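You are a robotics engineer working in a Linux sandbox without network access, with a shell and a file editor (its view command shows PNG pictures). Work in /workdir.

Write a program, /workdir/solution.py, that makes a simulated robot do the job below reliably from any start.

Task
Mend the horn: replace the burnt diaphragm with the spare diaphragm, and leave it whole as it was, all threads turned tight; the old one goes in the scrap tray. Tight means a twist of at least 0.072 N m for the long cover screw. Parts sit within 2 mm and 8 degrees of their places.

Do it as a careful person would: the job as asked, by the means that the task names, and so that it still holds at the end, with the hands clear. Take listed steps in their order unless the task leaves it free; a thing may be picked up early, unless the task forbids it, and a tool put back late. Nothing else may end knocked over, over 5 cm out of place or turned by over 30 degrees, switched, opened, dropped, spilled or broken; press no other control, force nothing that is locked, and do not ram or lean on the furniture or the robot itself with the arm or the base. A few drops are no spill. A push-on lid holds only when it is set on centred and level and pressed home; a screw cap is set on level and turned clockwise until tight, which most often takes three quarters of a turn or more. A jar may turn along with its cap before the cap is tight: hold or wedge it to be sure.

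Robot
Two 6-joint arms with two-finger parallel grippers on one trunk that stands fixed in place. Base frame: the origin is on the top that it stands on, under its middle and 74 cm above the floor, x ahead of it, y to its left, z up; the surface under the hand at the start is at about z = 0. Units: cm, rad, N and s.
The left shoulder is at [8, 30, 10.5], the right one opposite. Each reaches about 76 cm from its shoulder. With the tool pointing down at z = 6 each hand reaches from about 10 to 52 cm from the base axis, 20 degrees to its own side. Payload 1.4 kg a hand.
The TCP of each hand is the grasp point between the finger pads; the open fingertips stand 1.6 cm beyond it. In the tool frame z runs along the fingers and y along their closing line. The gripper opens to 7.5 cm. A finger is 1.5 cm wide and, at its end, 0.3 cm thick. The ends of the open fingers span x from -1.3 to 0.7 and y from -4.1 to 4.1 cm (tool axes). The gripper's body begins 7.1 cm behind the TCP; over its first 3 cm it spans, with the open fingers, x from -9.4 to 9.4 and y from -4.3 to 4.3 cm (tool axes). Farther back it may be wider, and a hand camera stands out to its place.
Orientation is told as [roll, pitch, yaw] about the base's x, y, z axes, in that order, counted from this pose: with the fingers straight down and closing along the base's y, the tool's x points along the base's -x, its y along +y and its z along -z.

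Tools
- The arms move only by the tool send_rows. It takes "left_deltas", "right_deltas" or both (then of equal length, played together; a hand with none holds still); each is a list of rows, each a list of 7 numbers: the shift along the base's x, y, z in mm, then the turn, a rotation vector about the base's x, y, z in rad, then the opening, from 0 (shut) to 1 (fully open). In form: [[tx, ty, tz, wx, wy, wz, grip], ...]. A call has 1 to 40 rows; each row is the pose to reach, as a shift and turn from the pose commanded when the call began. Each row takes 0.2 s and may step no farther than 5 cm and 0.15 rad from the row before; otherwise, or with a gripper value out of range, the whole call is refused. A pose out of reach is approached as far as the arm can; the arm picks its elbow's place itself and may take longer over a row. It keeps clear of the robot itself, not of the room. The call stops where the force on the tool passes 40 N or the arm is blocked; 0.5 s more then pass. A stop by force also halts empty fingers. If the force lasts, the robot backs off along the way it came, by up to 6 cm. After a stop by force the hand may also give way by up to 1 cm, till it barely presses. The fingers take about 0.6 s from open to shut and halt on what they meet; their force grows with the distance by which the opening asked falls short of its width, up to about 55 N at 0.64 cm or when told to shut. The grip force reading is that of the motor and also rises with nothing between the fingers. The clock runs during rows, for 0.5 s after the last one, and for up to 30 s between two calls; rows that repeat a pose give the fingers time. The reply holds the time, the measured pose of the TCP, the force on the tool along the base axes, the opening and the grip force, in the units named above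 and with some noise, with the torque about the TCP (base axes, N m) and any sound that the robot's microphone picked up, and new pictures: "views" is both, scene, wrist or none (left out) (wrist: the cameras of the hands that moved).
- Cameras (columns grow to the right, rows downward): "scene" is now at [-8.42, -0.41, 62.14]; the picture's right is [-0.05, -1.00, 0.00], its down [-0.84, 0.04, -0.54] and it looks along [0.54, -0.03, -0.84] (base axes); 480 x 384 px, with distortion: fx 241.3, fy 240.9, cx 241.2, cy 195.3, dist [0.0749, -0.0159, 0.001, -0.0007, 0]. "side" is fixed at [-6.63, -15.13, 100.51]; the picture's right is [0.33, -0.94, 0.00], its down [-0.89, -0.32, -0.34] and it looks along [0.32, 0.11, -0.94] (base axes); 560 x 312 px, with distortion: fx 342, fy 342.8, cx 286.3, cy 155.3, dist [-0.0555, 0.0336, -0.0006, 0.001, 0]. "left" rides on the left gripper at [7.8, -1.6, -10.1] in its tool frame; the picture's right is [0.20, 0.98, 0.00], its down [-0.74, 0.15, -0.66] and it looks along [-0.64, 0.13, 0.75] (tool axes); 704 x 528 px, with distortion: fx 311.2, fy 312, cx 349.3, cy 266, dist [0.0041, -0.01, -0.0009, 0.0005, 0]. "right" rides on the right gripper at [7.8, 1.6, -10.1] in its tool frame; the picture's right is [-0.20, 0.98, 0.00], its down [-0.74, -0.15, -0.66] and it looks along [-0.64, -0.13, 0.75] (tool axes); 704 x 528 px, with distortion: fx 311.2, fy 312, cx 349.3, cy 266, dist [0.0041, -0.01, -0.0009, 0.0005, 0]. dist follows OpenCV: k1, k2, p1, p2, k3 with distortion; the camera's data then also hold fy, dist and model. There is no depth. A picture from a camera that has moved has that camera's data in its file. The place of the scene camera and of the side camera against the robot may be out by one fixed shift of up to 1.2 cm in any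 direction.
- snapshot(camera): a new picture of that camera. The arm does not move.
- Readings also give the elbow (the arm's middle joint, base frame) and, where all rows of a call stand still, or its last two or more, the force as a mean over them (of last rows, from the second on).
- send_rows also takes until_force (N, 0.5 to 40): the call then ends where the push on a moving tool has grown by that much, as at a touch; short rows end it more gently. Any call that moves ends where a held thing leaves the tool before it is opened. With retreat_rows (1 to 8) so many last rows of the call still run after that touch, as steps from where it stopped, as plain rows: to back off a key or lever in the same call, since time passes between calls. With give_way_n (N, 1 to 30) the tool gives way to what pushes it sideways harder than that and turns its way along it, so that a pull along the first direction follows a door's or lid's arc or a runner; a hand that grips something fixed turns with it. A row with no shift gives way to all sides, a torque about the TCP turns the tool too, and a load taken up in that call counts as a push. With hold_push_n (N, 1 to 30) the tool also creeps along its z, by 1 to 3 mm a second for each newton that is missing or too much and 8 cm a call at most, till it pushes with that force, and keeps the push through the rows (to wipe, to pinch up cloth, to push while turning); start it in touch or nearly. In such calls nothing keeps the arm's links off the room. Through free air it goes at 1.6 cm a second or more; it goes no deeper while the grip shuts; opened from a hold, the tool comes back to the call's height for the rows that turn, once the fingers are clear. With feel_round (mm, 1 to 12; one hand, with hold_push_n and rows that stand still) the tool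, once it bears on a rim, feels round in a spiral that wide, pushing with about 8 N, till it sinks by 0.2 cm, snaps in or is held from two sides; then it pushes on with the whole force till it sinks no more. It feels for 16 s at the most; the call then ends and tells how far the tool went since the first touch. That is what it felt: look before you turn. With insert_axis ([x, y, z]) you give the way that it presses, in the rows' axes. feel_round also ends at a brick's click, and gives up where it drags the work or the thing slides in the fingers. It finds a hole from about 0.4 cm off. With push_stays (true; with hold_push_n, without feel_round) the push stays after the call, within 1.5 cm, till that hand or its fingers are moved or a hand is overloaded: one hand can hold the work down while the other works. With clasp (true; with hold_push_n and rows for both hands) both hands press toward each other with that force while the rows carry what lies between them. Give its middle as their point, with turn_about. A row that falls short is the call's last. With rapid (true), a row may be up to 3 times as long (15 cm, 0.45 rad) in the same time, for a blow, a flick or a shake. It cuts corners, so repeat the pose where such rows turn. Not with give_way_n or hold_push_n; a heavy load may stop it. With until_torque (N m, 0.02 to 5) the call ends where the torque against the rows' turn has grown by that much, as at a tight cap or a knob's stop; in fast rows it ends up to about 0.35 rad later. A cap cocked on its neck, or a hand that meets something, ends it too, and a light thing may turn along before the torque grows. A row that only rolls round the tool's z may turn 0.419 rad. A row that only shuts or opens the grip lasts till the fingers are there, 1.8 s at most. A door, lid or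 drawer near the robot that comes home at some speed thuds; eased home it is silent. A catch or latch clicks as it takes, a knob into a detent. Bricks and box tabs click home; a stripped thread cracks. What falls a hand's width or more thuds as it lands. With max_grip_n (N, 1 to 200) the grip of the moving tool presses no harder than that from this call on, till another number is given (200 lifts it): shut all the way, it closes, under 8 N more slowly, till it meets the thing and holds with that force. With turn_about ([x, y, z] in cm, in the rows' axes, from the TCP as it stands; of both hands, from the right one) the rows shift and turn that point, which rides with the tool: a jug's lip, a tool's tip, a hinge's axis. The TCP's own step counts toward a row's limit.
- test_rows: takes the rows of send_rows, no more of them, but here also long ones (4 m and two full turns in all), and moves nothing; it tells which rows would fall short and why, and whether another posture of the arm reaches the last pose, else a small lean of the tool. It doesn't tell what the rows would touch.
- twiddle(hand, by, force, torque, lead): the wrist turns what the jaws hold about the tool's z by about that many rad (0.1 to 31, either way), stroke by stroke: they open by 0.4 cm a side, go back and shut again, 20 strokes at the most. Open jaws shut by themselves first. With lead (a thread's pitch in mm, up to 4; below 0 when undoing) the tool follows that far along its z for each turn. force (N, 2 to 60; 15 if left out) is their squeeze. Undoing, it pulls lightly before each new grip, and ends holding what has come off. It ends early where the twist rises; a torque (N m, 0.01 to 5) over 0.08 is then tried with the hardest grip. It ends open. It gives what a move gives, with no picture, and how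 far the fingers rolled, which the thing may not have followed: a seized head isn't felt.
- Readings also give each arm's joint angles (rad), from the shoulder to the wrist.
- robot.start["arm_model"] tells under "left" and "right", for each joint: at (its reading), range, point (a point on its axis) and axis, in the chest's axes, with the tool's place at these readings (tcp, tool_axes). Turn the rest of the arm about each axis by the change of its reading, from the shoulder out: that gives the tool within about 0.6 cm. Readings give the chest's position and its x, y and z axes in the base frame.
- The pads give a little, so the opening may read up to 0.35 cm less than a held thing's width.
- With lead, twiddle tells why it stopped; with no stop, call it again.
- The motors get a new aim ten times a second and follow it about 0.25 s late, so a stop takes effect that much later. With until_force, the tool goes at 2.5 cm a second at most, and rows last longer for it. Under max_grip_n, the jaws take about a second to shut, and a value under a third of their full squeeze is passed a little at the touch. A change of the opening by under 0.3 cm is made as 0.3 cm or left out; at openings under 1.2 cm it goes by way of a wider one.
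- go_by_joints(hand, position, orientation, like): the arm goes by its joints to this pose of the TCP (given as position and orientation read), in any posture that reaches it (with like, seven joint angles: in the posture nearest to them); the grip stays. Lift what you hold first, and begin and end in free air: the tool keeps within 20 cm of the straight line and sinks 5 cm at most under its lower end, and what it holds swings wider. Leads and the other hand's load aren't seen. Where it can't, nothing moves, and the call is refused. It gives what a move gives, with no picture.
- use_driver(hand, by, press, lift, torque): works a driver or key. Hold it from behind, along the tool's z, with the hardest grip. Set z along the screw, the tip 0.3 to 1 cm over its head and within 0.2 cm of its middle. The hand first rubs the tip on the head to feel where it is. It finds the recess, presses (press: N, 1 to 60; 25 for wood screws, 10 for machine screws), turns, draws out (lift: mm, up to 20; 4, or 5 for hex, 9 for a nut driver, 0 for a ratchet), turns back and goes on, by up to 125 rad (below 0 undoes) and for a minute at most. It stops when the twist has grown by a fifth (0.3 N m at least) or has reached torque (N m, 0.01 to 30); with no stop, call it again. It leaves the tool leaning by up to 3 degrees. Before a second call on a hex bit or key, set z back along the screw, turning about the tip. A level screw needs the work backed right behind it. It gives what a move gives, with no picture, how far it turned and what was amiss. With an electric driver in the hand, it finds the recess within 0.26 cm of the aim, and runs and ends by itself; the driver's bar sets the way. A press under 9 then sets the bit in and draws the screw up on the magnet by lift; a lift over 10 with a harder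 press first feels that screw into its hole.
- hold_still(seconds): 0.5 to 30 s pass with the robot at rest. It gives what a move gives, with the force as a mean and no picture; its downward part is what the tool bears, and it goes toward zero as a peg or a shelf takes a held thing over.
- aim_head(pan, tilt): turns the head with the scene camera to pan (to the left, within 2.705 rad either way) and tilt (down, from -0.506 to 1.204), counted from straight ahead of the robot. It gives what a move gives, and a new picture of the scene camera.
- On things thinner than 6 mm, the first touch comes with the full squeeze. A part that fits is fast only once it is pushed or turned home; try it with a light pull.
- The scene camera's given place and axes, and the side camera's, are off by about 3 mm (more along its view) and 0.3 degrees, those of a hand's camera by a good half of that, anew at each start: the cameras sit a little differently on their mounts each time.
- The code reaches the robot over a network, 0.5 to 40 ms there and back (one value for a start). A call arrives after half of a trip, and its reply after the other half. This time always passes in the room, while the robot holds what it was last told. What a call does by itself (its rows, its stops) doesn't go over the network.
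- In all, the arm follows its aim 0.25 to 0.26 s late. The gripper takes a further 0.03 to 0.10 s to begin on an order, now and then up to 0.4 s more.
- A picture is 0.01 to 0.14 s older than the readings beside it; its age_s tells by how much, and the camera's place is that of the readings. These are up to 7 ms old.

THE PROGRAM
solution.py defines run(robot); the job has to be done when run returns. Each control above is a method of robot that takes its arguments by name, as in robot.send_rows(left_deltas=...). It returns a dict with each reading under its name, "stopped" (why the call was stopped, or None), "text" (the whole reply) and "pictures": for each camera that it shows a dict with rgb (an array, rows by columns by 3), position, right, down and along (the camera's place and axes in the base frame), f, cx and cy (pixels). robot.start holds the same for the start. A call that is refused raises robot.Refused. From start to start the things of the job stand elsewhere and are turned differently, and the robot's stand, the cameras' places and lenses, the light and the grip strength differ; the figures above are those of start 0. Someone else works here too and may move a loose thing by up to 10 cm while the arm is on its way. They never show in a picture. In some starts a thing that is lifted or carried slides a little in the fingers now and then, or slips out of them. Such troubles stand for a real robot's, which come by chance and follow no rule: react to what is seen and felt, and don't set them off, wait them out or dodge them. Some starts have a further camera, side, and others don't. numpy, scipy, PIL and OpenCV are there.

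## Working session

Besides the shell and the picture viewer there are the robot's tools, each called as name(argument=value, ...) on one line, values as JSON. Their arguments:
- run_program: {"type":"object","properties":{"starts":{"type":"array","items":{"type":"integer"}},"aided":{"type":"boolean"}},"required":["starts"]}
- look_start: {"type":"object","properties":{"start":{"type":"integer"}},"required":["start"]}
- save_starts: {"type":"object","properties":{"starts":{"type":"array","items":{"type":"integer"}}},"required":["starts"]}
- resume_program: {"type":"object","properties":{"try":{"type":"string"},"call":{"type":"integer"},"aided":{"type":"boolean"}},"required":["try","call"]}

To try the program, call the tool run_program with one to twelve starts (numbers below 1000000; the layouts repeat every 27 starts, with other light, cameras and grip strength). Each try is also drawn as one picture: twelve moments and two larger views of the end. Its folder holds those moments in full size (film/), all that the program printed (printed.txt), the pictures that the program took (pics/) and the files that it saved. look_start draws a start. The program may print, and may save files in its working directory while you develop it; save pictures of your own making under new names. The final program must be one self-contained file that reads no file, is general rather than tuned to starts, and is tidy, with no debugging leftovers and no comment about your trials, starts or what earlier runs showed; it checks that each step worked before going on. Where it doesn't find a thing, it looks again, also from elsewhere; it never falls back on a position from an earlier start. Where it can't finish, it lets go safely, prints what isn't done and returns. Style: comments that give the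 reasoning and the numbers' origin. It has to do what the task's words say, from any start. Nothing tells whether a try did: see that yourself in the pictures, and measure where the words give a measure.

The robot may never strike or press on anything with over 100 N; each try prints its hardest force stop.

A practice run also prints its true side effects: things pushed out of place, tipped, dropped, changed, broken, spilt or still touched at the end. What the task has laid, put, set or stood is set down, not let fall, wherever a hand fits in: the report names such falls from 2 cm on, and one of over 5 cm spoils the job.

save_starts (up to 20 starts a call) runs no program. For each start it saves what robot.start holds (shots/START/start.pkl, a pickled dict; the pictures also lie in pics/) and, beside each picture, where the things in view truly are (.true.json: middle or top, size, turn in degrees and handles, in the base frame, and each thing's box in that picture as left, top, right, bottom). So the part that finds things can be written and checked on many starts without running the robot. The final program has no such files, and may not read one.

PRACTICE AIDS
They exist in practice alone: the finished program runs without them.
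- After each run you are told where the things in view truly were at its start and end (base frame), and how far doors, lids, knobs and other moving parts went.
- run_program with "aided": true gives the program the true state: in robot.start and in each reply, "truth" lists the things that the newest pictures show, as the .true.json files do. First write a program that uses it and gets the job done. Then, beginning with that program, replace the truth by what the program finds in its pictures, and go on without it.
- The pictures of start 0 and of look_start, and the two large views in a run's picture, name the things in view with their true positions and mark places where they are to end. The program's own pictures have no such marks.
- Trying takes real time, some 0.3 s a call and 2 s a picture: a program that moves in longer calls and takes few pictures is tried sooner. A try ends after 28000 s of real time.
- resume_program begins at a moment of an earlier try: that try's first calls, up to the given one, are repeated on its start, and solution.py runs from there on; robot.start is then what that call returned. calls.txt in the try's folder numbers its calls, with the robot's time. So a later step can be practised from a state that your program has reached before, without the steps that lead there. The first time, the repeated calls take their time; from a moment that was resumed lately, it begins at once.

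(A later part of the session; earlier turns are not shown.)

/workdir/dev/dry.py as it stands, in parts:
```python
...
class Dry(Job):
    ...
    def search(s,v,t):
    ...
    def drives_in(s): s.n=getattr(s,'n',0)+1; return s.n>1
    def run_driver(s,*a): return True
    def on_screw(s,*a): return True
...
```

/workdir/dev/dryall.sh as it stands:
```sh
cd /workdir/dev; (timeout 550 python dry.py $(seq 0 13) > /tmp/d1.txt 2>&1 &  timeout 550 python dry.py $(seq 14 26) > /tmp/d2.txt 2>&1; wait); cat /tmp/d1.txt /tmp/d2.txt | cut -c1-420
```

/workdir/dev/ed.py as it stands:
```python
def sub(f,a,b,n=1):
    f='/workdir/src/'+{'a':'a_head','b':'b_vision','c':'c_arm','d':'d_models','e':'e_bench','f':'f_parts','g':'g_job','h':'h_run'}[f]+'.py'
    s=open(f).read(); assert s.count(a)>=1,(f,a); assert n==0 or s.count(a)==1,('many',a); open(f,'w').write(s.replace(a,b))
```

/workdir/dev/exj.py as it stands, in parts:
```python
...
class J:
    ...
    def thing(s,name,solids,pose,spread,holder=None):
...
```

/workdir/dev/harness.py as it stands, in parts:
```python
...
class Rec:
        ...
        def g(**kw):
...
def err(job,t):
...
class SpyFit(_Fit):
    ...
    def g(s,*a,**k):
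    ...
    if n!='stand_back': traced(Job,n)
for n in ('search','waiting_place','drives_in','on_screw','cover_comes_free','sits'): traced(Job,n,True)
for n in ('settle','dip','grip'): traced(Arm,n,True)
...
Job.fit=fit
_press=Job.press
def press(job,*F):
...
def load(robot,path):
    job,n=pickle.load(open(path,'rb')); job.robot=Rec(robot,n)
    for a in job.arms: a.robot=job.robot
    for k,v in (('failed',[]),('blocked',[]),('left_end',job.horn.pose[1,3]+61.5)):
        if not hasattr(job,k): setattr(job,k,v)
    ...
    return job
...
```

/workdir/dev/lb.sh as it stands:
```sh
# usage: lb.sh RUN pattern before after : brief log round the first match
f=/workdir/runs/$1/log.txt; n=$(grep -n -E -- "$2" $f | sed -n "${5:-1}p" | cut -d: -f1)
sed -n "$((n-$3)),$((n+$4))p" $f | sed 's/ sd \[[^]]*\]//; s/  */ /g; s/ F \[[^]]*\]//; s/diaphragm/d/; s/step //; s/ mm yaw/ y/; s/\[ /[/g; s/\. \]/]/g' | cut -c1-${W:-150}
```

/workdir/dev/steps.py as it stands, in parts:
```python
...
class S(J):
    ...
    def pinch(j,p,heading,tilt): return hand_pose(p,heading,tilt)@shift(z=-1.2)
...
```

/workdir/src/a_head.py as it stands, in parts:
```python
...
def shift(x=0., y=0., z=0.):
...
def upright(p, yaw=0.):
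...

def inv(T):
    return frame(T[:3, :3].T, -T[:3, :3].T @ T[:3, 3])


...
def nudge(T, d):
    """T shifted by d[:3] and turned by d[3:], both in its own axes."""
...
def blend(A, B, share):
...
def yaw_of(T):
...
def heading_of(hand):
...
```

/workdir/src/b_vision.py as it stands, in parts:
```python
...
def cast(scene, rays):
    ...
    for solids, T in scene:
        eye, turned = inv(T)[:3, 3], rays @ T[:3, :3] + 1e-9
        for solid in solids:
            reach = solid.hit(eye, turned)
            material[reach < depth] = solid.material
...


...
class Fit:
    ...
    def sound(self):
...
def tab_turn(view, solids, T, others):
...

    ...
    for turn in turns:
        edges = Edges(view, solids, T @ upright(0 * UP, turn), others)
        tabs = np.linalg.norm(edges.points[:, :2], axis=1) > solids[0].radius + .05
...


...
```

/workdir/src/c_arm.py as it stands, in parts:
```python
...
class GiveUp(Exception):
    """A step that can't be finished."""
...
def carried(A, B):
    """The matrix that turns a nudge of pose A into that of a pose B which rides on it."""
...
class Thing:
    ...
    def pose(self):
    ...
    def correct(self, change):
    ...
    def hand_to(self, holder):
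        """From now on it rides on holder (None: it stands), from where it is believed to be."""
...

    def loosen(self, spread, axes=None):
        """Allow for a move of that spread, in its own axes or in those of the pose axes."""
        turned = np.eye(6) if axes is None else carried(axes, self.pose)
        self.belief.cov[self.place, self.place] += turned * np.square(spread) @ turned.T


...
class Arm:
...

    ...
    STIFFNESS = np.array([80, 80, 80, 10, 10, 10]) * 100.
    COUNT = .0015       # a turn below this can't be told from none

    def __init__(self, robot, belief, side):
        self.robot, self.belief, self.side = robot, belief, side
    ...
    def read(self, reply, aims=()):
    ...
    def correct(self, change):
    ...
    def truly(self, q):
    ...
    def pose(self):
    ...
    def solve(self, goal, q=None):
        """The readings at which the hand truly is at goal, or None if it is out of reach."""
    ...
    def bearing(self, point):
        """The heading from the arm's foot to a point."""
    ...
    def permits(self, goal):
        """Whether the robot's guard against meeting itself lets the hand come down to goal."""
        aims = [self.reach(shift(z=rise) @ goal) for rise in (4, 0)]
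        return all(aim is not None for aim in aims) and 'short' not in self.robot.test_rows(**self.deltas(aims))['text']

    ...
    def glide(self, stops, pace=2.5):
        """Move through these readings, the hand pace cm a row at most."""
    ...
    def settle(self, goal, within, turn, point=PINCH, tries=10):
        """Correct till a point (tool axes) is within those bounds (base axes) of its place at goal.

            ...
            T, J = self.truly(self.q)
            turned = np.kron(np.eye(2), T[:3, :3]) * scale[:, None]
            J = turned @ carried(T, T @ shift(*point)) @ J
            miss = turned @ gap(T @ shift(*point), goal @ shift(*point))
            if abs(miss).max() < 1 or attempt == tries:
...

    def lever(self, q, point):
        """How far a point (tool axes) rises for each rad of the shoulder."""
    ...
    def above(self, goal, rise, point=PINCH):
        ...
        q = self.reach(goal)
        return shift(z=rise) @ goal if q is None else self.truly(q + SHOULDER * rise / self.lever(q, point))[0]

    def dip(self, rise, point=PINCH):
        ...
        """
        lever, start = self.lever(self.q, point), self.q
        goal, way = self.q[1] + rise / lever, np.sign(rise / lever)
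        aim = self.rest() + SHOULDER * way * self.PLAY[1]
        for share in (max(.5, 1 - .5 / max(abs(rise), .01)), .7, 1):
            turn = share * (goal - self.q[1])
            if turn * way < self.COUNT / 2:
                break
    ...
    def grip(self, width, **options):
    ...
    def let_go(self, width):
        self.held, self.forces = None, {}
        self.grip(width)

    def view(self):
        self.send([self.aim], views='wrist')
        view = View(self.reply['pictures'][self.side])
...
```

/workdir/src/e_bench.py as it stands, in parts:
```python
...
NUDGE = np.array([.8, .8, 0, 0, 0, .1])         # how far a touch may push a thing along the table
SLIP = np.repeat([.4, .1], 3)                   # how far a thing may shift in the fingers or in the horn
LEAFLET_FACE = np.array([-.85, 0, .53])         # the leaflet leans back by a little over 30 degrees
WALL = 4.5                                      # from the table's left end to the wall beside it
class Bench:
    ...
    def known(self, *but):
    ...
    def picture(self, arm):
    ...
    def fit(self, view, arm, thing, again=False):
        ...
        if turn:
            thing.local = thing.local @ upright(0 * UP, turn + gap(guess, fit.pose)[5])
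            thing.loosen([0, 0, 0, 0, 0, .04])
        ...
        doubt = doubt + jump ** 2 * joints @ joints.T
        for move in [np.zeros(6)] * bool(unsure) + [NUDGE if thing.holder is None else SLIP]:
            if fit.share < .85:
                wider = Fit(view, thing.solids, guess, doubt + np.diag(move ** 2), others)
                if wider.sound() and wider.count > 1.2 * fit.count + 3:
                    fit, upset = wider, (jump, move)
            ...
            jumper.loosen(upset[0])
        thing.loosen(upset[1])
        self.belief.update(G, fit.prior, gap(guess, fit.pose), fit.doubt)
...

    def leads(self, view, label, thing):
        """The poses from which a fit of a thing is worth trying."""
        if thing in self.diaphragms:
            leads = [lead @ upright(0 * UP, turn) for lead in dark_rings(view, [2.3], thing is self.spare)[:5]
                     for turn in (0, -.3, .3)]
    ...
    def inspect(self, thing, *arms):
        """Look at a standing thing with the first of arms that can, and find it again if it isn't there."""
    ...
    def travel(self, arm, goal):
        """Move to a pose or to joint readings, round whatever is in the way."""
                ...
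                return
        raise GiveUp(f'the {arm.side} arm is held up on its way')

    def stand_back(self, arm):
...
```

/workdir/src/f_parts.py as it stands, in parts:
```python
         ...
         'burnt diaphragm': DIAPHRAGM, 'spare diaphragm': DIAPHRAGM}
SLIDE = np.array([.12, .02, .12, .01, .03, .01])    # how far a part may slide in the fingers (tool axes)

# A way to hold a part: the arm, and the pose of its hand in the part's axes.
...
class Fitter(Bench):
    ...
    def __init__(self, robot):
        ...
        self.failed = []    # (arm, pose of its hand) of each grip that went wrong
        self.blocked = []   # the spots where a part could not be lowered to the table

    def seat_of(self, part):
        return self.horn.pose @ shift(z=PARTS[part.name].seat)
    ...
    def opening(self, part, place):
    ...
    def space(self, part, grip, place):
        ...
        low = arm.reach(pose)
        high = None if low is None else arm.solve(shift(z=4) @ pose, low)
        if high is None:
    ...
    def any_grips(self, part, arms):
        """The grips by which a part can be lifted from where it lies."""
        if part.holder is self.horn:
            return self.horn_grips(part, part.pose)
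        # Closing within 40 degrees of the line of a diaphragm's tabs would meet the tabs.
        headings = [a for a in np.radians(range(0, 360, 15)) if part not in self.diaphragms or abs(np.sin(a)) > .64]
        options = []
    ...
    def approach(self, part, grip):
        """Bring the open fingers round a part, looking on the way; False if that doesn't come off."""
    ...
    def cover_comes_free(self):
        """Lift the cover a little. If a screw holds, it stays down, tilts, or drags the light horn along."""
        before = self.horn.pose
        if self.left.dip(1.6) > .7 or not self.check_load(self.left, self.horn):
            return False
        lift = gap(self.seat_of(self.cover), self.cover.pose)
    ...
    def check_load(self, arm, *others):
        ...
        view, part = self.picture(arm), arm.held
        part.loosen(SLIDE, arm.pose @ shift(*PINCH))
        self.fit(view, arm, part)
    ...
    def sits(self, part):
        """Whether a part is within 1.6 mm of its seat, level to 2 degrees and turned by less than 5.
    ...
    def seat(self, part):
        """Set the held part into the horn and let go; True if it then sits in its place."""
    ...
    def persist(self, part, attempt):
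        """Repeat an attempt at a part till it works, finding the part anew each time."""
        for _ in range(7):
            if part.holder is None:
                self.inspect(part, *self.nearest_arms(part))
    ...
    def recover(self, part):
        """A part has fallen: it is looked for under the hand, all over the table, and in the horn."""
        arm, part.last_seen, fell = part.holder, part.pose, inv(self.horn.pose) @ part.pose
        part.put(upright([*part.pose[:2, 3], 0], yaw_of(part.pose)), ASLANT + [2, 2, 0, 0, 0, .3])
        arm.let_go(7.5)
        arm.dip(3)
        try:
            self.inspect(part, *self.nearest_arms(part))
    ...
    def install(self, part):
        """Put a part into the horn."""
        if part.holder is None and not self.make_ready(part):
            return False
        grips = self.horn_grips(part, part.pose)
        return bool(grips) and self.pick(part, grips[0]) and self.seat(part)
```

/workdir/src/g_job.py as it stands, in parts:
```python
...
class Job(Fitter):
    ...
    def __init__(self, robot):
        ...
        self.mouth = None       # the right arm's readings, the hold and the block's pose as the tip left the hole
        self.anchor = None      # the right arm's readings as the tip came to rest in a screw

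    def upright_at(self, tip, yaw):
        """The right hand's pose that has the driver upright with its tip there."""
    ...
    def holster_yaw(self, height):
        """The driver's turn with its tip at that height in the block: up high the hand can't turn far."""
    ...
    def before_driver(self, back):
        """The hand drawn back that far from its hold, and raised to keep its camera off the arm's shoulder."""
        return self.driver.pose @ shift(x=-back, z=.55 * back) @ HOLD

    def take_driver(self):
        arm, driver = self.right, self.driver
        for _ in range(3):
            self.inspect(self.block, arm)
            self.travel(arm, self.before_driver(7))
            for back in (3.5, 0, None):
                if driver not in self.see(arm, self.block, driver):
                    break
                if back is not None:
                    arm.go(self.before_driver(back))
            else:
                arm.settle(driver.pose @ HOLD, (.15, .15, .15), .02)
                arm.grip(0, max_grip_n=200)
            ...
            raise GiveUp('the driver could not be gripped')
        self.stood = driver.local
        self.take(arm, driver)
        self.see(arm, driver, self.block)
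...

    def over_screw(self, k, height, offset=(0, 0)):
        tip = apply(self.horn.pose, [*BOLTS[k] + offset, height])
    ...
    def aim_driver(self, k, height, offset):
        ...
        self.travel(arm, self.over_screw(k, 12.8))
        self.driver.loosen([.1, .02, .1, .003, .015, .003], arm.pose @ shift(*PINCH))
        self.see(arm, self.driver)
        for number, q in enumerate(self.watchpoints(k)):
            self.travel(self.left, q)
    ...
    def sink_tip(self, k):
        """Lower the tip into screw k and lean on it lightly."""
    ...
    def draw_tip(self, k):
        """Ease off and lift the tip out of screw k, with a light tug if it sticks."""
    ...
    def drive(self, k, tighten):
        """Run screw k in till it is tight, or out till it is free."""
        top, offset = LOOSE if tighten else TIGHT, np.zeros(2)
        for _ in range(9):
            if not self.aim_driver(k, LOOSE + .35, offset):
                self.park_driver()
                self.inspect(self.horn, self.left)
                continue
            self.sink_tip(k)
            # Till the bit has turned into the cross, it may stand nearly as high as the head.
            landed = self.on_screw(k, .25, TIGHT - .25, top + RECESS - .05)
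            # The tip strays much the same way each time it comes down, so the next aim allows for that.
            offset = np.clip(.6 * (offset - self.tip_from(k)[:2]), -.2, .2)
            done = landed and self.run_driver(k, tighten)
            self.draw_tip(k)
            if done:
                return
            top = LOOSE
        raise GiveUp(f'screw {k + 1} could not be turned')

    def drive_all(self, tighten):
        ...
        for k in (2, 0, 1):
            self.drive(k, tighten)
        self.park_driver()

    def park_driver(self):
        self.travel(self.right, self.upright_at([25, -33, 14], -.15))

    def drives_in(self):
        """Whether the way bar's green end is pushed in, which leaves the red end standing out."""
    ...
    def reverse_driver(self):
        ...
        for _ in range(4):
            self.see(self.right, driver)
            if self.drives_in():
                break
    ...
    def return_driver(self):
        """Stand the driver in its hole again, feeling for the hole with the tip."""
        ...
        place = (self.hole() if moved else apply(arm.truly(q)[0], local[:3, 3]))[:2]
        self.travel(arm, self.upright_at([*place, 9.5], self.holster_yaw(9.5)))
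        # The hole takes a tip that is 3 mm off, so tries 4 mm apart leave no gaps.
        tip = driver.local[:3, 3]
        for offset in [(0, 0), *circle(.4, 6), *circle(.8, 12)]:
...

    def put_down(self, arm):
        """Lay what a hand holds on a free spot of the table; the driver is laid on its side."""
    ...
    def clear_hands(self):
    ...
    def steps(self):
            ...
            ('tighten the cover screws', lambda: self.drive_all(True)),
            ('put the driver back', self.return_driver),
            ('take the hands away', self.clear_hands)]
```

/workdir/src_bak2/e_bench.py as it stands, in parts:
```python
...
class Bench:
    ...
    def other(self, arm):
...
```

```bash
cd /workdir/dev; cat > /tmp/e2.py <<'E'
from ed import sub
sub('a','''def inv(T):''','''def turned(yaw):
    return upright(0 * UP, yaw)


def inv(T):''')
sub('b','T @ upright(0 * UP, turn)','T @ turned(turn)')
sub('e','upright(0 * UP, turn + gap(guess, fit.pose)[5])','turned(turn + gap(guess, fit.pose)[5])')
sub('e','lead @ upright(0 * UP, turn)','lead @ turned(turn)')
sub('b','''        eye, turned = inv(T)[:3, 3], rays @ T[:3, :3] + 1e-9
        for solid in solids:
            reach = solid.hit(eye, turned)''','''        eye, local = inv(T)[:3, 3], rays @ T[:3, :3] + 1e-9
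        for solid in solids:
            reach = solid.hit(eye, local)''')
sub('c','''    def loosen(self, spread, axes=None):
        """Allow for a move of that spread, in its own axes or in those of the pose axes."""
        turned = np.eye(6) if axes is None else carried(axes, self.pose)
        self.belief.cov[self.place, self.place] += turned * np.square(spread) @ turned.T
''','''    def scatter(self, spread, in_fingers=False):
        """The covariance of a move of that spread, in its own axes or in its hand's about the pinch."""
        A = carried(shift(*PINCH), self.local) if in_fingers else np.eye(6)
        return A * np.square(spread) @ A.T

    def loosen(self, spread, in_fingers=False):
        self.belief.cov[self.place, self.place] += self.scatter(spread, in_fingers)
''')
sub('c','''            turned = np.kron(np.eye(2), T[:3, :3]) * scale[:, None]
            J = turned @ carried(T, T @ shift(*point)) @ J
            miss = turned @ gap(''','''            weights = np.kron(np.eye(2), T[:3, :3]) * scale[:, None]
            J = weights @ carried(T, T @ shift(*point)) @ J
            miss = weights @ gap(''')
sub('c','''    COUNT = .0015       # a turn below this can't be told from none
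''','''    COUNT = .0015       # a turn below this can't be told from none
    SHORT = 14          # nearer the shoulder than this, its arc meets the table at over 30 degrees from plumb
''')
sub('c','''        return shift(z=rise) @ goal if q is None else self.truly(q + SHOULDER * rise / self.lever(q, point))[0]
''','''        if q is None or abs(self.lever(q, point)) < self.SHORT:
            return shift(z=rise) @ goal
        return self.truly(q + SHOULDER * rise / self.lever(q, point))[0]
''')
sub('c','''        lever, start = self.lever(self.q, point), self.q
''','''        lever, start = self.lever(self.q, point), self.q
        if abs(lever) < self.SHORT:
            plumb = shift(z=rise) @ self.pose
            self.go(plumb, pace=.8)
            return (plumb - self.pose)[2, 3] * np.sign(rise)
''')
sub('c','for rise in (4, 0)]','for rise in (5, 0)]')
sub('f','arm.solve(shift(z=4) @ pose, low)','arm.solve(shift(z=5) @ pose, low)')
sub('e','''SLIP = np.repeat([.4, .1], 3)                   # how far a thing may shift in the fingers or in the horn
''','''SLIP = np.repeat([.4, .1], 3)                   # how far a thing may shift on what it stands on
SLIDE = np.array([.12, .02, .12, .01, .03, .01])    # the same in the fingers, where it mostly swings about the pinch
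''')
sub('f','''SLIDE = np.array([.12, .02, .12, .01, .03, .01])    # how far a part may slide in the fingers (tool axes)
''','')
sub('f','part.loosen(SLIDE, arm.pose @ shift(*PINCH))','part.loosen(SLIDE, in_fingers=True)')
sub('e','''        for move in [np.zeros(6)] * bool(unsure) + [NUDGE if thing.holder is None else SLIP]:
            if fit.share < .85:
                wider = Fit(view, thing.solids, guess, doubt + np.diag(move ** 2), others)
''','''        held = thing.holder in self.arms
        for move in [np.zeros(6)] * bool(unsure) + [4 * SLIDE if held else SLIP if thing.holder else NUDGE]:
            if fit.share < .85:
                wider = Fit(view, thing.solids, guess, doubt + thing.scatter(move, held), others)
''')
sub('e','thing.loosen(upset[1])','thing.loosen(upset[1], held)')
sub('e','''    def leads(self, view, label, thing):''','''    def see_turn(self, arm, thing, pivot, limit):
        """Look for a thing that may have turned, by up to limit degrees, about an upright through its point pivot."""
        view = self.picture(arm)
        camera, doubt = inv(view.pose), thing.scatter([.4, .4, .2, .01, .01, .06])
        riders = [t for t in self.known() if t.holder is thing]
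        others = [(t.solids, camera @ t.pose) for t in self.known(thing, *riders)]

        def tried(move):
            T = camera @ thing.pose @ move
            return Fit(view, thing.solids, T, doubt, others + [(t.solids, T @ t.local) for t in riders])

        still = tried(np.eye(4))
        if still.share < .85:
            fits = [tried(shift(*pivot) @ turned(turn) @ inv(shift(*pivot)))
                    for turn in np.radians(range(-limit, limit, 10))]
            best = max(fits, key=lambda fit: fit.share * fit.sound())
            if best.share > max(still.share, .7):
                move = gap(camera @ thing.pose, best.pose) * [1, 1, 0, 0, 0, 1]
                thing.put(nudge(thing.local, move), [.3, .3, .02, .01, .01, .03], thing.holder)
        return self.fit(view, arm, thing)

    def leads(self, view, label, thing):''')
sub('e','''                return
        raise GiveUp(f'the {arm.side} arm is held up on its way')''','''                return
            if not arm.reply['stopped']:
                # The robot's guard against meeting itself cut the move short: up and outward leads away from that.
                with contextlib.suppress(GiveUp):
                    arm.go(shift(*rot(arm.bearing(arm.pose[:3, 3]) * UP) @ [2, 0, 2]) @ arm.pose)
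        raise GiveUp(f'the {arm.side} arm is held up on its way')''')
sub('c','''        self.held, self.forces = None, {}
        self.grip(width)
''','''        self.held, self.forces = None, {}
        # The squeeze is eased off before the fingers fly apart, so that a light part isn't flicked away.
        self.grip(self.width + .1)
        self.grip(width)
''')
# driver
sub('g','''        """The hand drawn back that far from its hold, and raised to keep its camera off the arm's shoulder."""
        return self.driver.pose @ shift(x=-back, z=.55 * back) @ HOLD
''','''        """The hand drawn back that far from its hold, and raised to keep its camera off the arm's shoulder.

        The driver spins freely in its hole, so where the hand can't face it squarely the fingers will turn it.
        """
        for turn in sorted(np.linspace(-.6, .6, 13), key=abs):
            far, near = (self.driver.pose @ turned(turn) @ shift(x=-way, z=.55 * way) @ HOLD for way in (7, back))
            if self.right.reach(far) is not None:
                return near
        raise GiveUp('the driver is out of reach')
''')
sub('g','''            self.travel(arm, self.before_driver(7))
            for back in (3.5, 0, None):''','''            self.travel(arm, self.before_driver(7))
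            self.see(arm, self.block)
            self.see_turn(arm, driver, (0, 0), 90)
            self.travel(arm, self.before_driver(7))
            for back in (3.5, 0, None):''')
sub('g','arm.settle(driver.pose @ HOLD, (.15, .15, .15), .02)','arm.settle(self.before_driver(0), (.15, .15, .15), .02)')
sub('g','''        self.stood = driver.local
''','''        self.stood = driver.local = driver.local @ turned(heading_of(arm.pose) - yaw_of(driver.pose))
''')
sub('g','''        self.driver.loosen([.1, .02, .1, .003, .015, .003], arm.pose @ shift(*PINCH))
        self.see(arm, self.driver)
''','''        self.check_driver()
''')
sub('g','''    def over_screw(self''','''    def check_driver(self):
        """Look how the driver sits in the fingers now. Its flat sides only let it slide and swing between them."""
        self.driver.loosen([.1, .02, .1, .003, .015, .003], in_fingers=True)
        self.see(self.right, self.driver)

    def over_screw(self''')
sub('g','''            self.see(self.right, driver)
            if self.drives_in():''','''            self.check_driver()
            if self.drives_in():''')
sub('g','''        self.inspect(self.block, arm)
        self.see(arm, driver)
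        # Going back''','''        self.inspect(self.block, arm)
        self.check_driver()
        # Going back''')
sub('g','''self.holster_yaw(9.5)))
        # The hole''','''self.holster_yaw(9.5)))
        self.check_driver()
        # The hole''')
# horn swing
sub('g','''came to rest in a screw
''','''came to rest in a screw
        self.swung = np.eye(4)  # how far the driver has moved the horn
''')
sub('g','''            self.sink_tip(k)
''','''            before = self.horn.pose
            self.sink_tip(k)
''')
sub('g','''            self.draw_tip(k)
            if done:''','''            self.draw_tip(k)
            # Any knock on the tip starts the motor for a moment. With a tight screw, that swings the horn round.
            self.see_turn(self.left, self.horn, BOLTS[k], 180)
            self.swung = self.swung @ inv(before) @ self.horn.pose
            if done:''')
sub('g','''            self.drive(k, tighten)
        self.park_driver()
''','''            self.drive(k, tighten)
        self.park_driver()
        self.straighten_horn(tighten)

    def straighten_horn(self, whole):
        pass
''') if 0 else None
sub('g','''    def put_down(self, arm):''','''    def straighten_horn(self):
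        """If the driver has swung the horn by over 15 degrees or 2.5 cm, slide it back by its cover."""
        arm, horn, cover = self.left, self.horn, self.cover
        home = horn.pose @ inv(self.swung)
        for _ in range(7):
            miss = gap(horn.pose, home)
            if abs(miss[5]) < .26 and np.linalg.norm(miss[:2]) < 2.5:
                return
            # The hand turns by 0.9 rad at most, as far to one side of its arm as to the other.
            goal = blend(horn.pose, home, .9 / max(abs(miss[5]), .9))
            heading = arm.bearing(horn.pose[:3, 3]) - yaw_of(blend(horn.pose, goal, .5))
            options = [(arm, heading + swing, tilt) for swing in (0, -.3, .3) for tilt in (.6, .75)]
            grips = [grip for grip in self.grips(cover, options, cover.pose)
                     if arm.reach(shift(z=4) @ goal @ cover.local @ grip.pose) is not None]
            if grips and self.approach(cover, grips[0]):
                arm.grip(0, max_grip_n=40)
                arm.held, arm.held_width = horn, arm.width
                horn.hand_to(arm)
                with contextlib.suppress(Dropped):
                    arm.glide([arm.reach(blend(horn.pose, goal, share) @ inv(horn.local)) for share in (.33, .67, 1)], 1)
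                horn.put(upright([*horn.pose[:2, 3], 0], yaw_of(horn.pose)), FLAT + NUDGE)
                arm.let_go(7.5)
            arm.dip(3)
            self.inspect(horn, arm)
        raise GiveUp('the horn could not be slid back')

    def put_down(self, arm):''')
sub('g','''            ('put the driver back', self.return_driver),
''','''            ('put the driver back', self.return_driver),
            ('set the horn straight', self.straighten_horn),
''')
# recovery in the horn
sub('f','''            if part.holder is self.horn:
                self.inspect(self.horn, self.left)
        raise GiveUp(f'the {part.name} could not be moved')
''','''            if part.holder is self.horn and not self.in_horn(part):
                self.recover(part)
        raise GiveUp(f'the {part.name} could not be moved')
''')
sub('f','''        arm, part.last_seen, fell = part.holder, part.pose, inv(self.horn.pose) @ part.pose
        part.put(upright([*part.pose[:2, 3], 0], yaw_of(part.pose)), ASLANT + [2, 2, 0, 0, 0, .3])
        arm.let_go(7.5)
        arm.dip(3)
''','''        holder, part.last_seen, fell = part.holder, part.pose, inv(self.horn.pose) @ part.pose
        part.put(upright([*part.pose[:2, 3], 0], yaw_of(part.pose)), ASLANT + [2, 2, 0, 0, 0, .3])
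        self.knocked = True
        if holder in self.arms:
            holder.let_go(7.5)
            holder.dip(3)
''')
sub('f','''            self.inspect(self.horn, self.left)
            # The ring's outline also fits the diaphragm, but then comes out far lower than its seat.
            if self.see(self.left, part) and part.local[2, 3] > PARTS[part.name].seat - .25:
                return True
        return False
''','''            if self.in_horn(part):
                return True
        return False

    def in_horn(self, part):
        """Look at the horn; True if a part is seen about where it is thought to lie in it."""
        self.inspect(self.horn, self.left)
        # The ring's outline also fits the diaphragm, but then comes out far lower than its seat.
        return bool(self.see(self.left, part)) and part.local[2, 3] > PARTS[part.name].seat - .25
''')
sub('f','''could not be lowered to the table
''','''could not be lowered to the table
        self.knocked = False    # whether something has fallen since the parts in the horn were looked at
''')
sub('f','''        """Put a part into the horn."""
''','''        """Put a part into the horn."""
        beneath = {self.ring: self.spare, self.cover: self.ring}.get(part)
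        if part.holder is None and beneath and self.knocked:
            self.knocked = False
            if not self.in_horn(beneath):
                self.recover(beneath)
            if not self.sits(beneath):
                self.persist(beneath, self.install)
            return False
''')
sub('f','for _ in range(7):\n            if part.holder is None:','for _ in range(9):\n            if part.holder is None:')
E
PYTHONPATH=. python /tmp/e2.py; grep -n "turned" ../src/*.py | grep -v "turned(" | cut -c1-140; awk 'length>120{print FILENAME": "FNR}' ../src/*.py
```

```text
../src/a_head.py:54:    """T shifted by d[:3] and turned by d[3:], both in its own axes."""
../src/b_vision.py:363:    """By how much a part fitted at T is turned wrong; 0 unless its tabs or lugs clearly fit better elsewhere.
../src/b_vision.py:466:    """Poses, the likeliest first, at which the table shows a dark ring, turned by where it is reddest.
../src/e_bench.py:96:        """Look for a thing that may have turned, by up to limit degrees, about an upright through its point pivot."""
../src/f_parts.py:209:        """Whether a part is within 1.6 mm of its seat, level to 2 degrees and turned by less than 5.
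../src/g_job.py:194:            # Till the bit has turned into the cross, it may stand nearly as high as the head.
../src/g_job.py:206:        raise GiveUp(f'screw {k + 1} could not be turned')
../src/g_job.py: 341
```

```bash
cd /workdir/dev; cat > /tmp/e2.py <<'E'
from ed import sub
sub('e','''                move = gap(camera @ thing.pose, best.pose) * [1, 1, 0, 0, 0, 1]
                thing.put(nudge(thing.local, move), [.3, .3, .02, .01, .01, .03], thing.holder)
''','''                thing.correct(gap(camera @ thing.pose, best.pose) * [1, 1, 0, 0, 0, 1])
                thing.loosen([.3, .3, 0, 0, 0, .03])
''')
sub('c','''    def let_go(self, width):
        self.held, self.forces = None, {}
        # The squeeze is eased off before the fingers fly apart, so that a light part isn't flicked away.
        self.grip(self.width + .1)
''','''    def let_go(self, width, gently=False):
        """Open the hand; if gently, the squeeze is eased off first, so that a light part isn't flicked away."""
        self.held, self.forces = None, {}
        if gently:
            self.grip(self.width + .1)
''')
sub('f','arm.let_go(self.opening(part, place))','arm.let_go(self.opening(part, place), gently=True)')
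sub('f','arm.let_go(size.opening)','arm.let_go(size.opening, gently=part is not self.cover)')
sub('g','''                    arm.glide([arm.reach(blend(horn.pose, goal, share) @ inv(horn.local)) for share in (.33, .67, 1)], 1)
''','''                    for share in (1 / 3, 1 / 2, 1):
                        arm.go(blend(horn.pose, goal, share) @ inv(horn.local), pace=1)
''')
E
PYTHONPATH=. python /tmp/e2.py; cd ..; python - <<'E'
import re
s=open('dev/harness.py').read()
s=s.replace("(('failed',[]),","(('knocked',False),('swung',np.eye(4)),('failed',[]),")
s=s.replace("'cover_comes_free','sits')","'cover_comes_free','sits','in_horn')")
s=s.replace("_press=Job.press","""_st=Job.see_turn
def see_turn(job,arm,thing,*a):
    P=thing.pose; r=_st(job,arm,thing,*a); g=gap(P,thing.pose)
    if abs(g[5])>.05: print('[turn] %s %s'%(thing.name,(g*[10,10,10,57,57,57]).round(0)),err(job,thing))
    return r
Job.see_turn=see_turn
_press=Job.press""")
open('dev/harness.py','w').write(s)
E
W=150 bash dev/lb.sh 064_start60 "< seat False" 12 0;  W=150 bash dev/lb.sh 064_start60 "< seat False" 10 0 2; W=150 bash dev/lb.sh 064_start63 "< seat False" 10 0; W=150 bash dev/lb.sh 064_start65 "< seat False" 9 0; bash dev/dryall.sh | cut -c1-200
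```

```text
 . 302 l horn 0.97/189 [0.1 -0. 0.1 0. 0. 0.1] ERR [7.8 -4.3 -0.4] y -1 tilt 0
 = left.settle([38.15 -9.81 10.85], (0.06,0.06,0.12), 0.01, [0.76 0.03 2.32]) True at [38.11 -9.81 10.86] w 5.47 calls 2
 . 305 l horn 0.98/185 [0.6 0.2 0. 0. -0. 0.1] ERR [7.9 -4.3 -0.4] y -1 tilt 0
 . 305 l spare d 0.75/58 [-0.1 0.1 0. 0. 0. 0.2] ERR [9.2 -4.5 0.2] y -1 tilt 1
 < line_up True
 = left.dip(-0.77, [0.76 0.03 2.31]) 0.20 at [38.14 -9.84 10.31] w 5.47 calls 3
 = left.grip(7.50) None at [38.09 -9.81 10.2 ] w 7.47 calls 1
 = left.dip(3) 0.12 at [38.04 -9.75 13.05] w 7.47 calls 3
 . 313 l horn 0.97/144 [-0. -0.2 0.5 -0.1 -0.1 0] ERR [7.9 -4.2 -0.4] y -1 tilt 0
 . 313 l spare d 0.75/77 [-0.7 0.2 0.9 2.2 0.8 0.3] ERR [8.6 -5.3 -0.1] y -1 tilt 2
 = left.grip(7.50) None at [38.03 -9.73 12.98] w 7.47 calls 1
 = sits(spare d) False [-0.7 0.2 0.8 2.1 0.8 0.5]
 < seat False
 . 342 l horn 0.98/182 [0.1 0.2 -0.1 0. 0. 0] ERR [7.9 -4.3 -0.4] y -1 tilt 0
 . 342 l spare d 0.74/58 [-0. 0. 0. 0. -0. -0.] ERR [8.7 -5. -0.2] y -2 tilt 1
 < line_up True
 = left.dip(-0.73, [0.89 0.02 2.39]) -0.07 at [38.25 -9.97 10.34] w 5.47 calls 2
 = left.grip(7.50) None at [38.24 -9.97 10.36] w 7.47 calls 1
 = left.dip(3) 0.19 at [38.14 -9.87 13.09] w 7.47 calls 3
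 . 349 l horn 0.97/138 [-0.1 -0.3 0.5 -0.1 -0. -0] ERR [7.9 -4.3 -0.4] y -1 tilt 0
 . 349 l spare d 0.80/82 [-0.9 0.5 1.1 2.1 0.5 1.8] ERR [8.4 -4. 0.1] y -0 tilt 2
 = left.grip(7.50) None at [38.15 -9.86 13.01] w 7.47 calls 1
 = sits(spare d) False [-0.9 0.4 1.1 2.1 0.5 1.8]
 < seat False
 . 274 l horn 0.93/167 [0.9 0.8 -0.1 -0.1 0.2 0] ERR [-0.9 6.1 -0.4] y 1 tilt 0
 . 274 l spare d 0.76/61 [-0. 0. 0. -0. -0. 0.1] ERR [0.5 5.5 0.1] y 1 tilt 1
 < line_up True
 = left.dip(-0.76, [0.83 0.04 2.4 ]) 0.16 at [27.25 -8.85 10.43] w 5.35 calls 3
 = left.grip(7.50) None at [27.29 -8.88 10.51] w 7.49 calls 1
 = left.dip(3) -0.04 at [27.34 -8.79 13.61] w 7.49 calls 3
 . 282 l horn 0.95/128 [1.3 0.1 1.2 -0.2 -0. 0] ERR [-1. 6.1 -0.4] y 1 tilt 0
 . 282 l spare d 0.83/78 [0.2 -0.9 1. 1.8 1.9 2.7] ERR [0.8 5. 0] y 1 tilt 2
 = left.grip(7.50) None at [27.23 -8.84 13.45] w 7.49 calls 1
 = sits(spare d) False [0.2 -0.8 0.9 1.8 1.9 2.8]
 < seat False
 . 333 l horn 0.95/107 [-0.3 -0.1 -0.2 -0.1 0. 0] ERR [-5.4 -6.3 0.1] y -0 tilt 0
 . 333 l cover 0.90/128 [-0. 0. 0. -0. -0. 0.] ERR [-4.9 -6. 0.1] y -0 tilt 0
 < line_up True
 = left.grip(5.40) None at [32.04 4.91 13.36] w 5.40 calls 1
 = left.dip(3) 0.03 at [31.82 5.09 16.33] w 5.40 calls 3
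 . 338 l horn 0.93/43 [-0.4 -0.5 0.2 0.1 -0.1 -0] ERR [-5.3 -6.2 0.1] y -0 tilt 0
 . 338 l cover 0.79/139 [3.6 0.4 2.1 -0.2 2.7 -1.8] ERR [-5.9 -6.6 0.3] y 1 tilt 2
 = left.grip(7.50) None at [31.87 5.13 16.29] w 7.51 calls 1
 = sits(cover) False [3.5 0.4 2. -0.2 2.7 -1.7]
 < seat False
Traceback (most recent call last):
  File "/workdir/dev/dry.py", line 58, in <module>
    try: step()
         ~~~~^^
  File "/workdir/src/g_job.py", line 52, in take_driver
    self.see_turn(arm, driver, (0, 0), 90)
    ~~~~~~~~~~~~~^^^^^^^^^^^^^^^^^^^^^^^^^
  File "/workdir/src/e_bench.py", line 98, in see_turn
    camera, doubt = inv(view.pose), thing.scatter([.4, .4, .2, .01, .01, .06])
                        ^^^^^^^^^
AttributeError: 'NoneType' object has no attribute 'pose'
Traceback (most recent call last):
  File "/workdir/dev/dry.py", line 58, in <module>
    try: step()
         ~~~~^^
  File "/workdir/src/g_job.py", line 52, in take_driver
    self.see_turn(arm, driver, (0, 0), 90)
    ~~~~~~~~~~~~~^^^^^^^^^^^^^^^^^^^^^^^^^
  File "/workdir/src/e_bench.py", line 98, in see_turn
    camera, doubt = inv(view.pose), thing.scatter([.4, .4, .2, .01, .01, .06])
                        ^^^^^^^^^
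AttributeError: 'NoneType' object has no attribute 'pose'
```

```bash
cd /workdir; sed -i 's/^    def run_driver(s,\*a): return True/&\n    def see_turn(s,*a): return True/' dev/dry.py; python - <<'E'
import glob,re,numpy as np
np.set_printoptions(suppress=True,precision=2,linewidth=190)
for part in ('spare diaphragm','ring','cover'):
    R=[];Q=[]
    for f in sorted(glob.glob('runs/06[24]*/log.txt')):
        L=open(f).read().split('\n')
        for i,l in enumerate(L):
            m=re.search(r'sits\(%s\) (\w+) \[(.*)\]'%part,l)
            if m:
                R.append(np.array(m.group(2).split(),float))
                j=max(j for j in range(i) if '< line_up True' in L[j])
                e=[re.search(r'ERR \[(.*?)\]',L[k]) for k in (j-2,j-1)]
                if all(e): a,b=[np.array(x.group(1).split(),float) for x in e]; Q.append(b-a)
    R=np.array(R);Q=np.array(Q); print(part,len(R),'end mean',R.mean(0),'sd',R.std(0),'| held est. error',Q.mean(0),Q.std(0))
    if part[0]=='s': print(R[:,:3].T)
E
bash dev/dryall.sh | cut -c1-230
```

```text
spare diaphragm 20 end mean [ 0.01 -0.1   0.27  0.66  0.29  0.9 ] sd [0.39 0.3  0.3  0.64 0.43 0.67] | held est. error [ 0.92 -0.55  0.5 ] [0.3  0.4  0.27]
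[[-0.3  0.3 -0.2 -0.3  0.7 -0.3  0.1  0.5  0.1 -0.2  0.2 -0.7 -0.9 -0.   0.2  0.1 -0.   0.5  0.5 -0. ]
 [-0.3 -0.2 -0.2 -0.1 -0.1 -0.3  0.3 -0.1 -0.5  0.6 -0.3  0.2  0.4 -0.  -0.8 -0.1  0.  -0.3 -0.1 -0.1]
 [ 0.3  0.   0.2  0.2  0.1  0.2  0.2  0.2  0.1  0.3  0.1  0.8  1.1  0.1  0.9  0.1  0.2  0.   0.1  0.1]]
ring 16 end mean [ 0.36 -0.32  0.44  0.13  0.15 -0.02] sd [0.66 0.4  0.13 0.13 0.08 0.11] | held est. error [-0.11  0.77  1.13] [0.63 0.52 0.29]
cover 17 end mean [ 0.08 -0.04  0.15  0.22  0.38  0.05] sd [0.91 0.37 0.55 0.12 0.59 0.84] | held est. error [0.72 0.18 0.31] [0.36 0.35 0.24]
0 6s rows 1822 >(40,33) >(25,-7) >(39,18) l:spare h-1.3 t0.6 sp2.3 l:ring h-0.2 t0.6 sp2.0 l:cover h0.0 t0.6 sp4.3
1 8s rows 1968 r:spare h0.2 t0.3 sp2.5 >(18,-2) >(35,39) >(17,-10) >(34,23) l:spare h0.0 t0.6 sp2.3 l:ring h0.2 t0.6 sp2.0 l:cover h-0.0 t0.6 sp4.3
2 8s rows 1965 r:spare h-0.6 t0.6 sp2.0 >(23,-13) >(40,33) >(12,-7) >(39,18) l:spare h0.0 t0.6 sp2.3 l:ring h-0.0 t0.6 sp2.0 l:cover h-0.0 t0.6 sp4.3
3 7s rows 1940 r:spare h-1.0 t0.1 sp1.7 >(17,-10) >(35,-0) >(36,27) >(34,13) l:spare h0.0 t0.6 sp2.2 l:ring h-0.2 t0.6 sp2.0 l:cover h0.0 t0.6 sp2.7
4 9s rows 2119 [0 views r spare diaphragm] l:spare h-0.8 t0.6 sp1.0 >(31,38) >(32,27) >(17,-10) >(29,13) l:spare h-0.4 t0.6 sp2.0 l:ring h0.2 t0.6 sp2.0 l:cover h0.0 t0.6 sp4.3
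5 8s rows 1975 r:spare h0.1 t0.3 sp2.5 >(23,-13) >(40,33) >(12,-7) >(39,18) l:spare h0.0 t0.6 sp2.3 l:ring h-0.0 t0.6 sp2.0 l:cover h-0.0 t0.6 sp4.3
6 7s rows 2028 l:spare h-1.5 t0.3 sp2.1 >(21,-9) >(40,33) >(12,-7) >(39,18) l:spare h0.0 t0.6 sp2.3 l:ring h-0.2 t0.6 sp2.0 l:cover h-0.0 t0.6 sp4.3
7 6s rows 1862 >(40,33) >(29,42) >(39,18) l:spare h-1.0 t0.6 sp2.1 l:ring h-0.2 t0.6 sp2.0 l:cover h0.0 t0.6 sp4.3
8 13s rows 2130 l:spare h0.1 t0.6 sp0.7 >(20,-5) >(31,35) >(36,46) >(34,18) l:spare h-0.2 t0.6 sp2.3 l:ring h-0.2 t0.6 sp2.0 l:cover h-0.0 t0.6 sp4.3
9 7s rows 1980 r:spare h1.2 t0.6 sp2.0 >(38,3) [1 views r tool block] >(12,-7) >(32,33) >(29,18) l:spare h0.2 t0.6 sp2.1 l:ring h-0.2 t0.6 sp2.0 l:cover h-0.0 t0.6 sp2.3
10 8s rows 1932 r:spare h-1.3 t0.3 sp2.5 >(17,-10) >(35,-0) >(36,27) >(34,13) l:spare h0.0 t0.6 sp2.2 l:ring h-0.2 t0.6 sp2.0 l:cover h0.0 t0.6 sp2.7
11 8s rows 2005 r:spare h0.1 t0.3 sp2.5 >(17,2) >(34,49) >(22,10) >(34,33) l:spare h0.0 t0.6 sp2.3 l:ring h-0.2 t0.6 sp2.0 l:cover h-0.0 t0.6 sp3.2
12 9s rows 2024 l:spare h-1.3 t0.1 sp2.7 >(14,1) >(34,49) >(22,10) >(34,33) l:spare h0.0 t0.6 sp2.3 l:ring h-0.2 t0.6 sp2.0 l:cover h-0.0 t0.6 sp3.2
13 7s rows 1902 >(18,7) >(12,-7) >(34,33) l:spare h-0.3 t0.6 sp1.3 l:ring h-0.0 t0.6 sp2.0 l:cover h-0.2 t0.6 sp2.1
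14 8s rows 1973 r:spare h-0.0 t0.3 sp2.5 >(17,-10) >(35,39) >(21,-0) >(34,23) l:spare h0.0 t0.6 sp2.3 l:ring h0.1 t0.6 sp2.0 l:cover h-0.0 t0.6 sp4.3
15 15s rows 2015 r:spare h0.5 t0.3 sp2.4 >(18,-2) >(35,39) >(17,-10) >(34,23) l:spare h0.5 t0.6 sp2.3 l:ring h0.2 t0.6 sp2.0 l:cover h0.0 t0.6 sp4.3
16 8s rows 1991 r:spare h-0.6 t0.1 sp2.1 >(23,-13) >(40,33) >(12,-7) >(39,18) l:spare h0.0 t0.6 sp2.3 l:ring h-0.2 t0.6 sp2.0 l:cover h-0.0 t0.6 sp4.3
17 8s rows 1969 r:spare h-0.4 t0.3 sp2.1 >(17,-10) >(35,-0) >(36,27) >(34,13) l:spare h0.0 t0.6 sp2.2 l:ring h0.2 t0.6 sp2.0 l:cover h-0.0 t0.6 sp2.7
18 8s rows 2125 l:spare h0.1 t0.3 sp2.4 >(15,-3) >(35,39) >(26,47) >(34,23) l:spare h-0.0 t0.6 sp2.3 l:ring h0.2 t0.6 sp2.0 l:cover h0.0 t0.6 sp4.3
19 8s rows 2109 l:spare h1.4 t0.3 sp2.5 >(17,-10) >(40,33) >(29,42) >(39,18) l:spare h0.0 t0.6 sp2.3 l:ring h-0.2 t0.6 sp2.0 l:cover h-0.0 t0.6 sp4.3
20 9s rows 2036 r:spare h0.1 t0.3 sp2.5 >(12,-7) >(31,35) >(26,47) >(29,18) l:spare h0.0 t0.6 sp2.3 l:ring h0.2 t0.6 sp2.0 l:cover h0.0 t0.6 sp4.3
21 6s rows 1851 >(40,33) >(29,42) >(39,18) l:spare h-0.5 t0.6 sp2.3 l:ring h0.2 t0.6 sp2.0 l:cover h0.0 t0.6 sp4.3
22 8s rows 1957 r:spare h0.1 t0.3 sp2.5 >(23,-13) >(40,33) >(12,-7) >(39,18) l:spare h0.0 t0.6 sp2.3 l:ring h-0.0 t0.6 sp2.0 l:cover h-0.0 t0.6 sp4.3
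23 12s rows 2087 l:spare h1.5 t0.3 sp1.7 >(14,1) >(35,39) >(26,47) >(34,23) l:spare h-0.0 t0.6 sp2.3 l:ring h-0.2 t0.6 sp2.0 l:cover h0.0 t0.6 sp4.3
24 7s rows 2027 l:spare h0.4 t0.6 sp2.3 >(17,-10) >(35,-0) >(36,27) >(34,13) l:spare h0.0 t0.6 sp2.2 l:ring h0.2 t0.6 sp2.0 l:cover h-0.0 t0.6 sp2.7
25 8s rows 2103 l:spare h1.4 t0.3 sp2.5 >(23,-13) >(40,33) >(12,-7) >(39,18) l:spare h0.0 t0.6 sp2.3 l:ring h-0.2 t0.6 sp2.0 l:cover h-0.0 t0.6 sp4.3
26 8s rows 1991 r:spare h-0.3 t0.3 sp2.1 >(17,-10) >(35,39) >(21,-0) >(34,23) l:spare h0.0 t0.6 sp2.3 l:ring h-0.1 t0.6 sp2.0 l:cover h0.0 t0.6 sp4.3
```

```bash
cd /workdir; cat > dev/exp_swing.py <<'E'
from harness import *
def run(robot):
  with open('log.txt','w',buffering=1) as f, contextlib.redirect_stdout(f):
    R='/workdir/runs/064_start60/'; job=load(robot,R+'s11.pkl'); job.robot.n=551
    for l in open(R+'sends.jsonl'):
        d=json.loads(l)
        if d['n']<=551: a=getattr(job,d['side']); a.aim=np.array(d['aims'][-1]); a.trim=np.array(d['trim'])
    for a in job.arms: a.read(robot.start)
    before=job.horn.pose
    job.see_turn(job.left,job.horn,BOLTS[0],180); job.swung=inv(before)@job.horn.pose
    job.drive(1,True); job.park_driver(); job.return_driver(); print('=== STEP straighten',job.robot.n)
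    job.straighten_horn(); print('[after]',gap(before,job.horn.pose),err(job,job.horn))
    for s in (1,-1):
        job.swung=shift(*BOLTS[1])@turned(s*1.9)@inv(shift(*BOLTS[1]))
        job.straighten_horn(); print('[after]',gap(before,job.horn.pose),err(job,job.horn))
    job.clear_hands()
E
cat > solution.py <<'E'
import sys; sys.path.insert(0,'/workdir/dev')
import exp_swing
def run(robot): exp_swing.run(robot)
E
```

```text
(no output)
```

resume_program(try="064_start60", call=551, aided=true)

```text
start 60: the program ran to its end; ended at 1277 s after 193 calls; force stops 0; side effects: none; picture: runs/070_start60/film.png
truly, at the start (base frame, cm): spare diaphragm middle [25.5, -8.3, 0.8], turned 79.0 degrees; blue driver cover middle [38.2, -10.0, 9.8], turned -90.0 degrees; long cover screw middle [41.9, -10.0, 9.0], turned -90.0 degrees; long cover screw middle [35.8, -13.6, 9.0], turned -90.0 degrees; scrap top [38.8, 18.0, 0.4], turned -90.0 degrees; speaker horn middle [37.8, -10.0, 4.2], turned -90.0 degrees; way bar (green end pushed in: it drives in; red: o middle [42.6, -36.1, 10.8], slid to -0.5 (shut -0.5, open 0.5); scrap tray middle [38.8, 18.0, 1.5], turned -90.0 degrees; electric cross screwdriver middle [42.8, -36.5, 15.9], turned 26.0 degrees; cross screwdriver middle [50.3, -33.0, 10.1], turned 26.0 degrees; electric cross screwdriver shaft middle [42.8, -36.6, 5.5], turned to 0.1 degrees (shut 0.0, open 360.0); pink packing pad middle [28.3, -28.0, 0.4], turned -90.0 degrees; tool block middle [46.6, -34.8, 3.5], turned 26.0 degrees; spirit bottle middle [23.3, -38.0, 4.1], turned -91.0 degrees; screw block middle [26.8, 6.0, 1.3], turned -90.0 degrees; leaflet middle [66.8, -1.6, 13.3], turned -91.0 degrees
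truly, at the end (base frame, cm): spare diaphragm middle [36.8, -9.6, 8.6], turned -102.0 degrees; blue driver cover middle [37.2, -9.7, 9.8], turned -103.0 degrees; long cover screw middle [40.8, -10.4, 9.0], turned -115.0 degrees; long cover screw middle [35.5, -5.7, 9.0], turned 104.0 degrees; long cover screw middle [34.1, -12.6, 9.0], turned -39.0 degrees; burnt diaphragm middle [38.3, 18.5, 1.2], turned -57.0 degrees; scrap top [38.8, 18.0, 0.4], turned -90.0 degrees; electric cross screwdriver middle [43.1, -36.8, 15.9], turned 27.0 degrees; spirit bottle middle [23.3, -38.0, 4.1], turned -91.0 degrees; way bar (green end pushed in: it drives in; red: o middle [43.2, -37.2, 10.8], slid to 0.5 (shut -0.5, open 0.5); pink packing pad middle [28.3, -28.0, 0.4], turned -90.0 degrees; electric cross screwdriver shaft middle [42.8, -36.7, 5.5], turned to 9205.8 degrees (shut 0.0, open 360.0); cross screwdriver middle [50.3, -33.0, 10.1], turned 26.0 degrees; tool block middle [46.6, -34.8, 3.5], turned 26.0 degrees; speaker horn middle [36.8, -9.6, 4.2], turned -102.0 degrees; scrap tray middle [38.8, 18.0, 1.5], turned -90.0 degrees
truly, parts that move: way bar (green end pushed in: it drives in; red: o slides from -5 (shut) to 5 (open) mm: -5 at the start, -5 to 5 on the way, 5 at the end; electric cross screwdriver shaft turns from 0 (shut) to 360 (open) degrees: 0.1 at the start, 0.1 to 15127.8 on the way, 9205.8 at the end
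```

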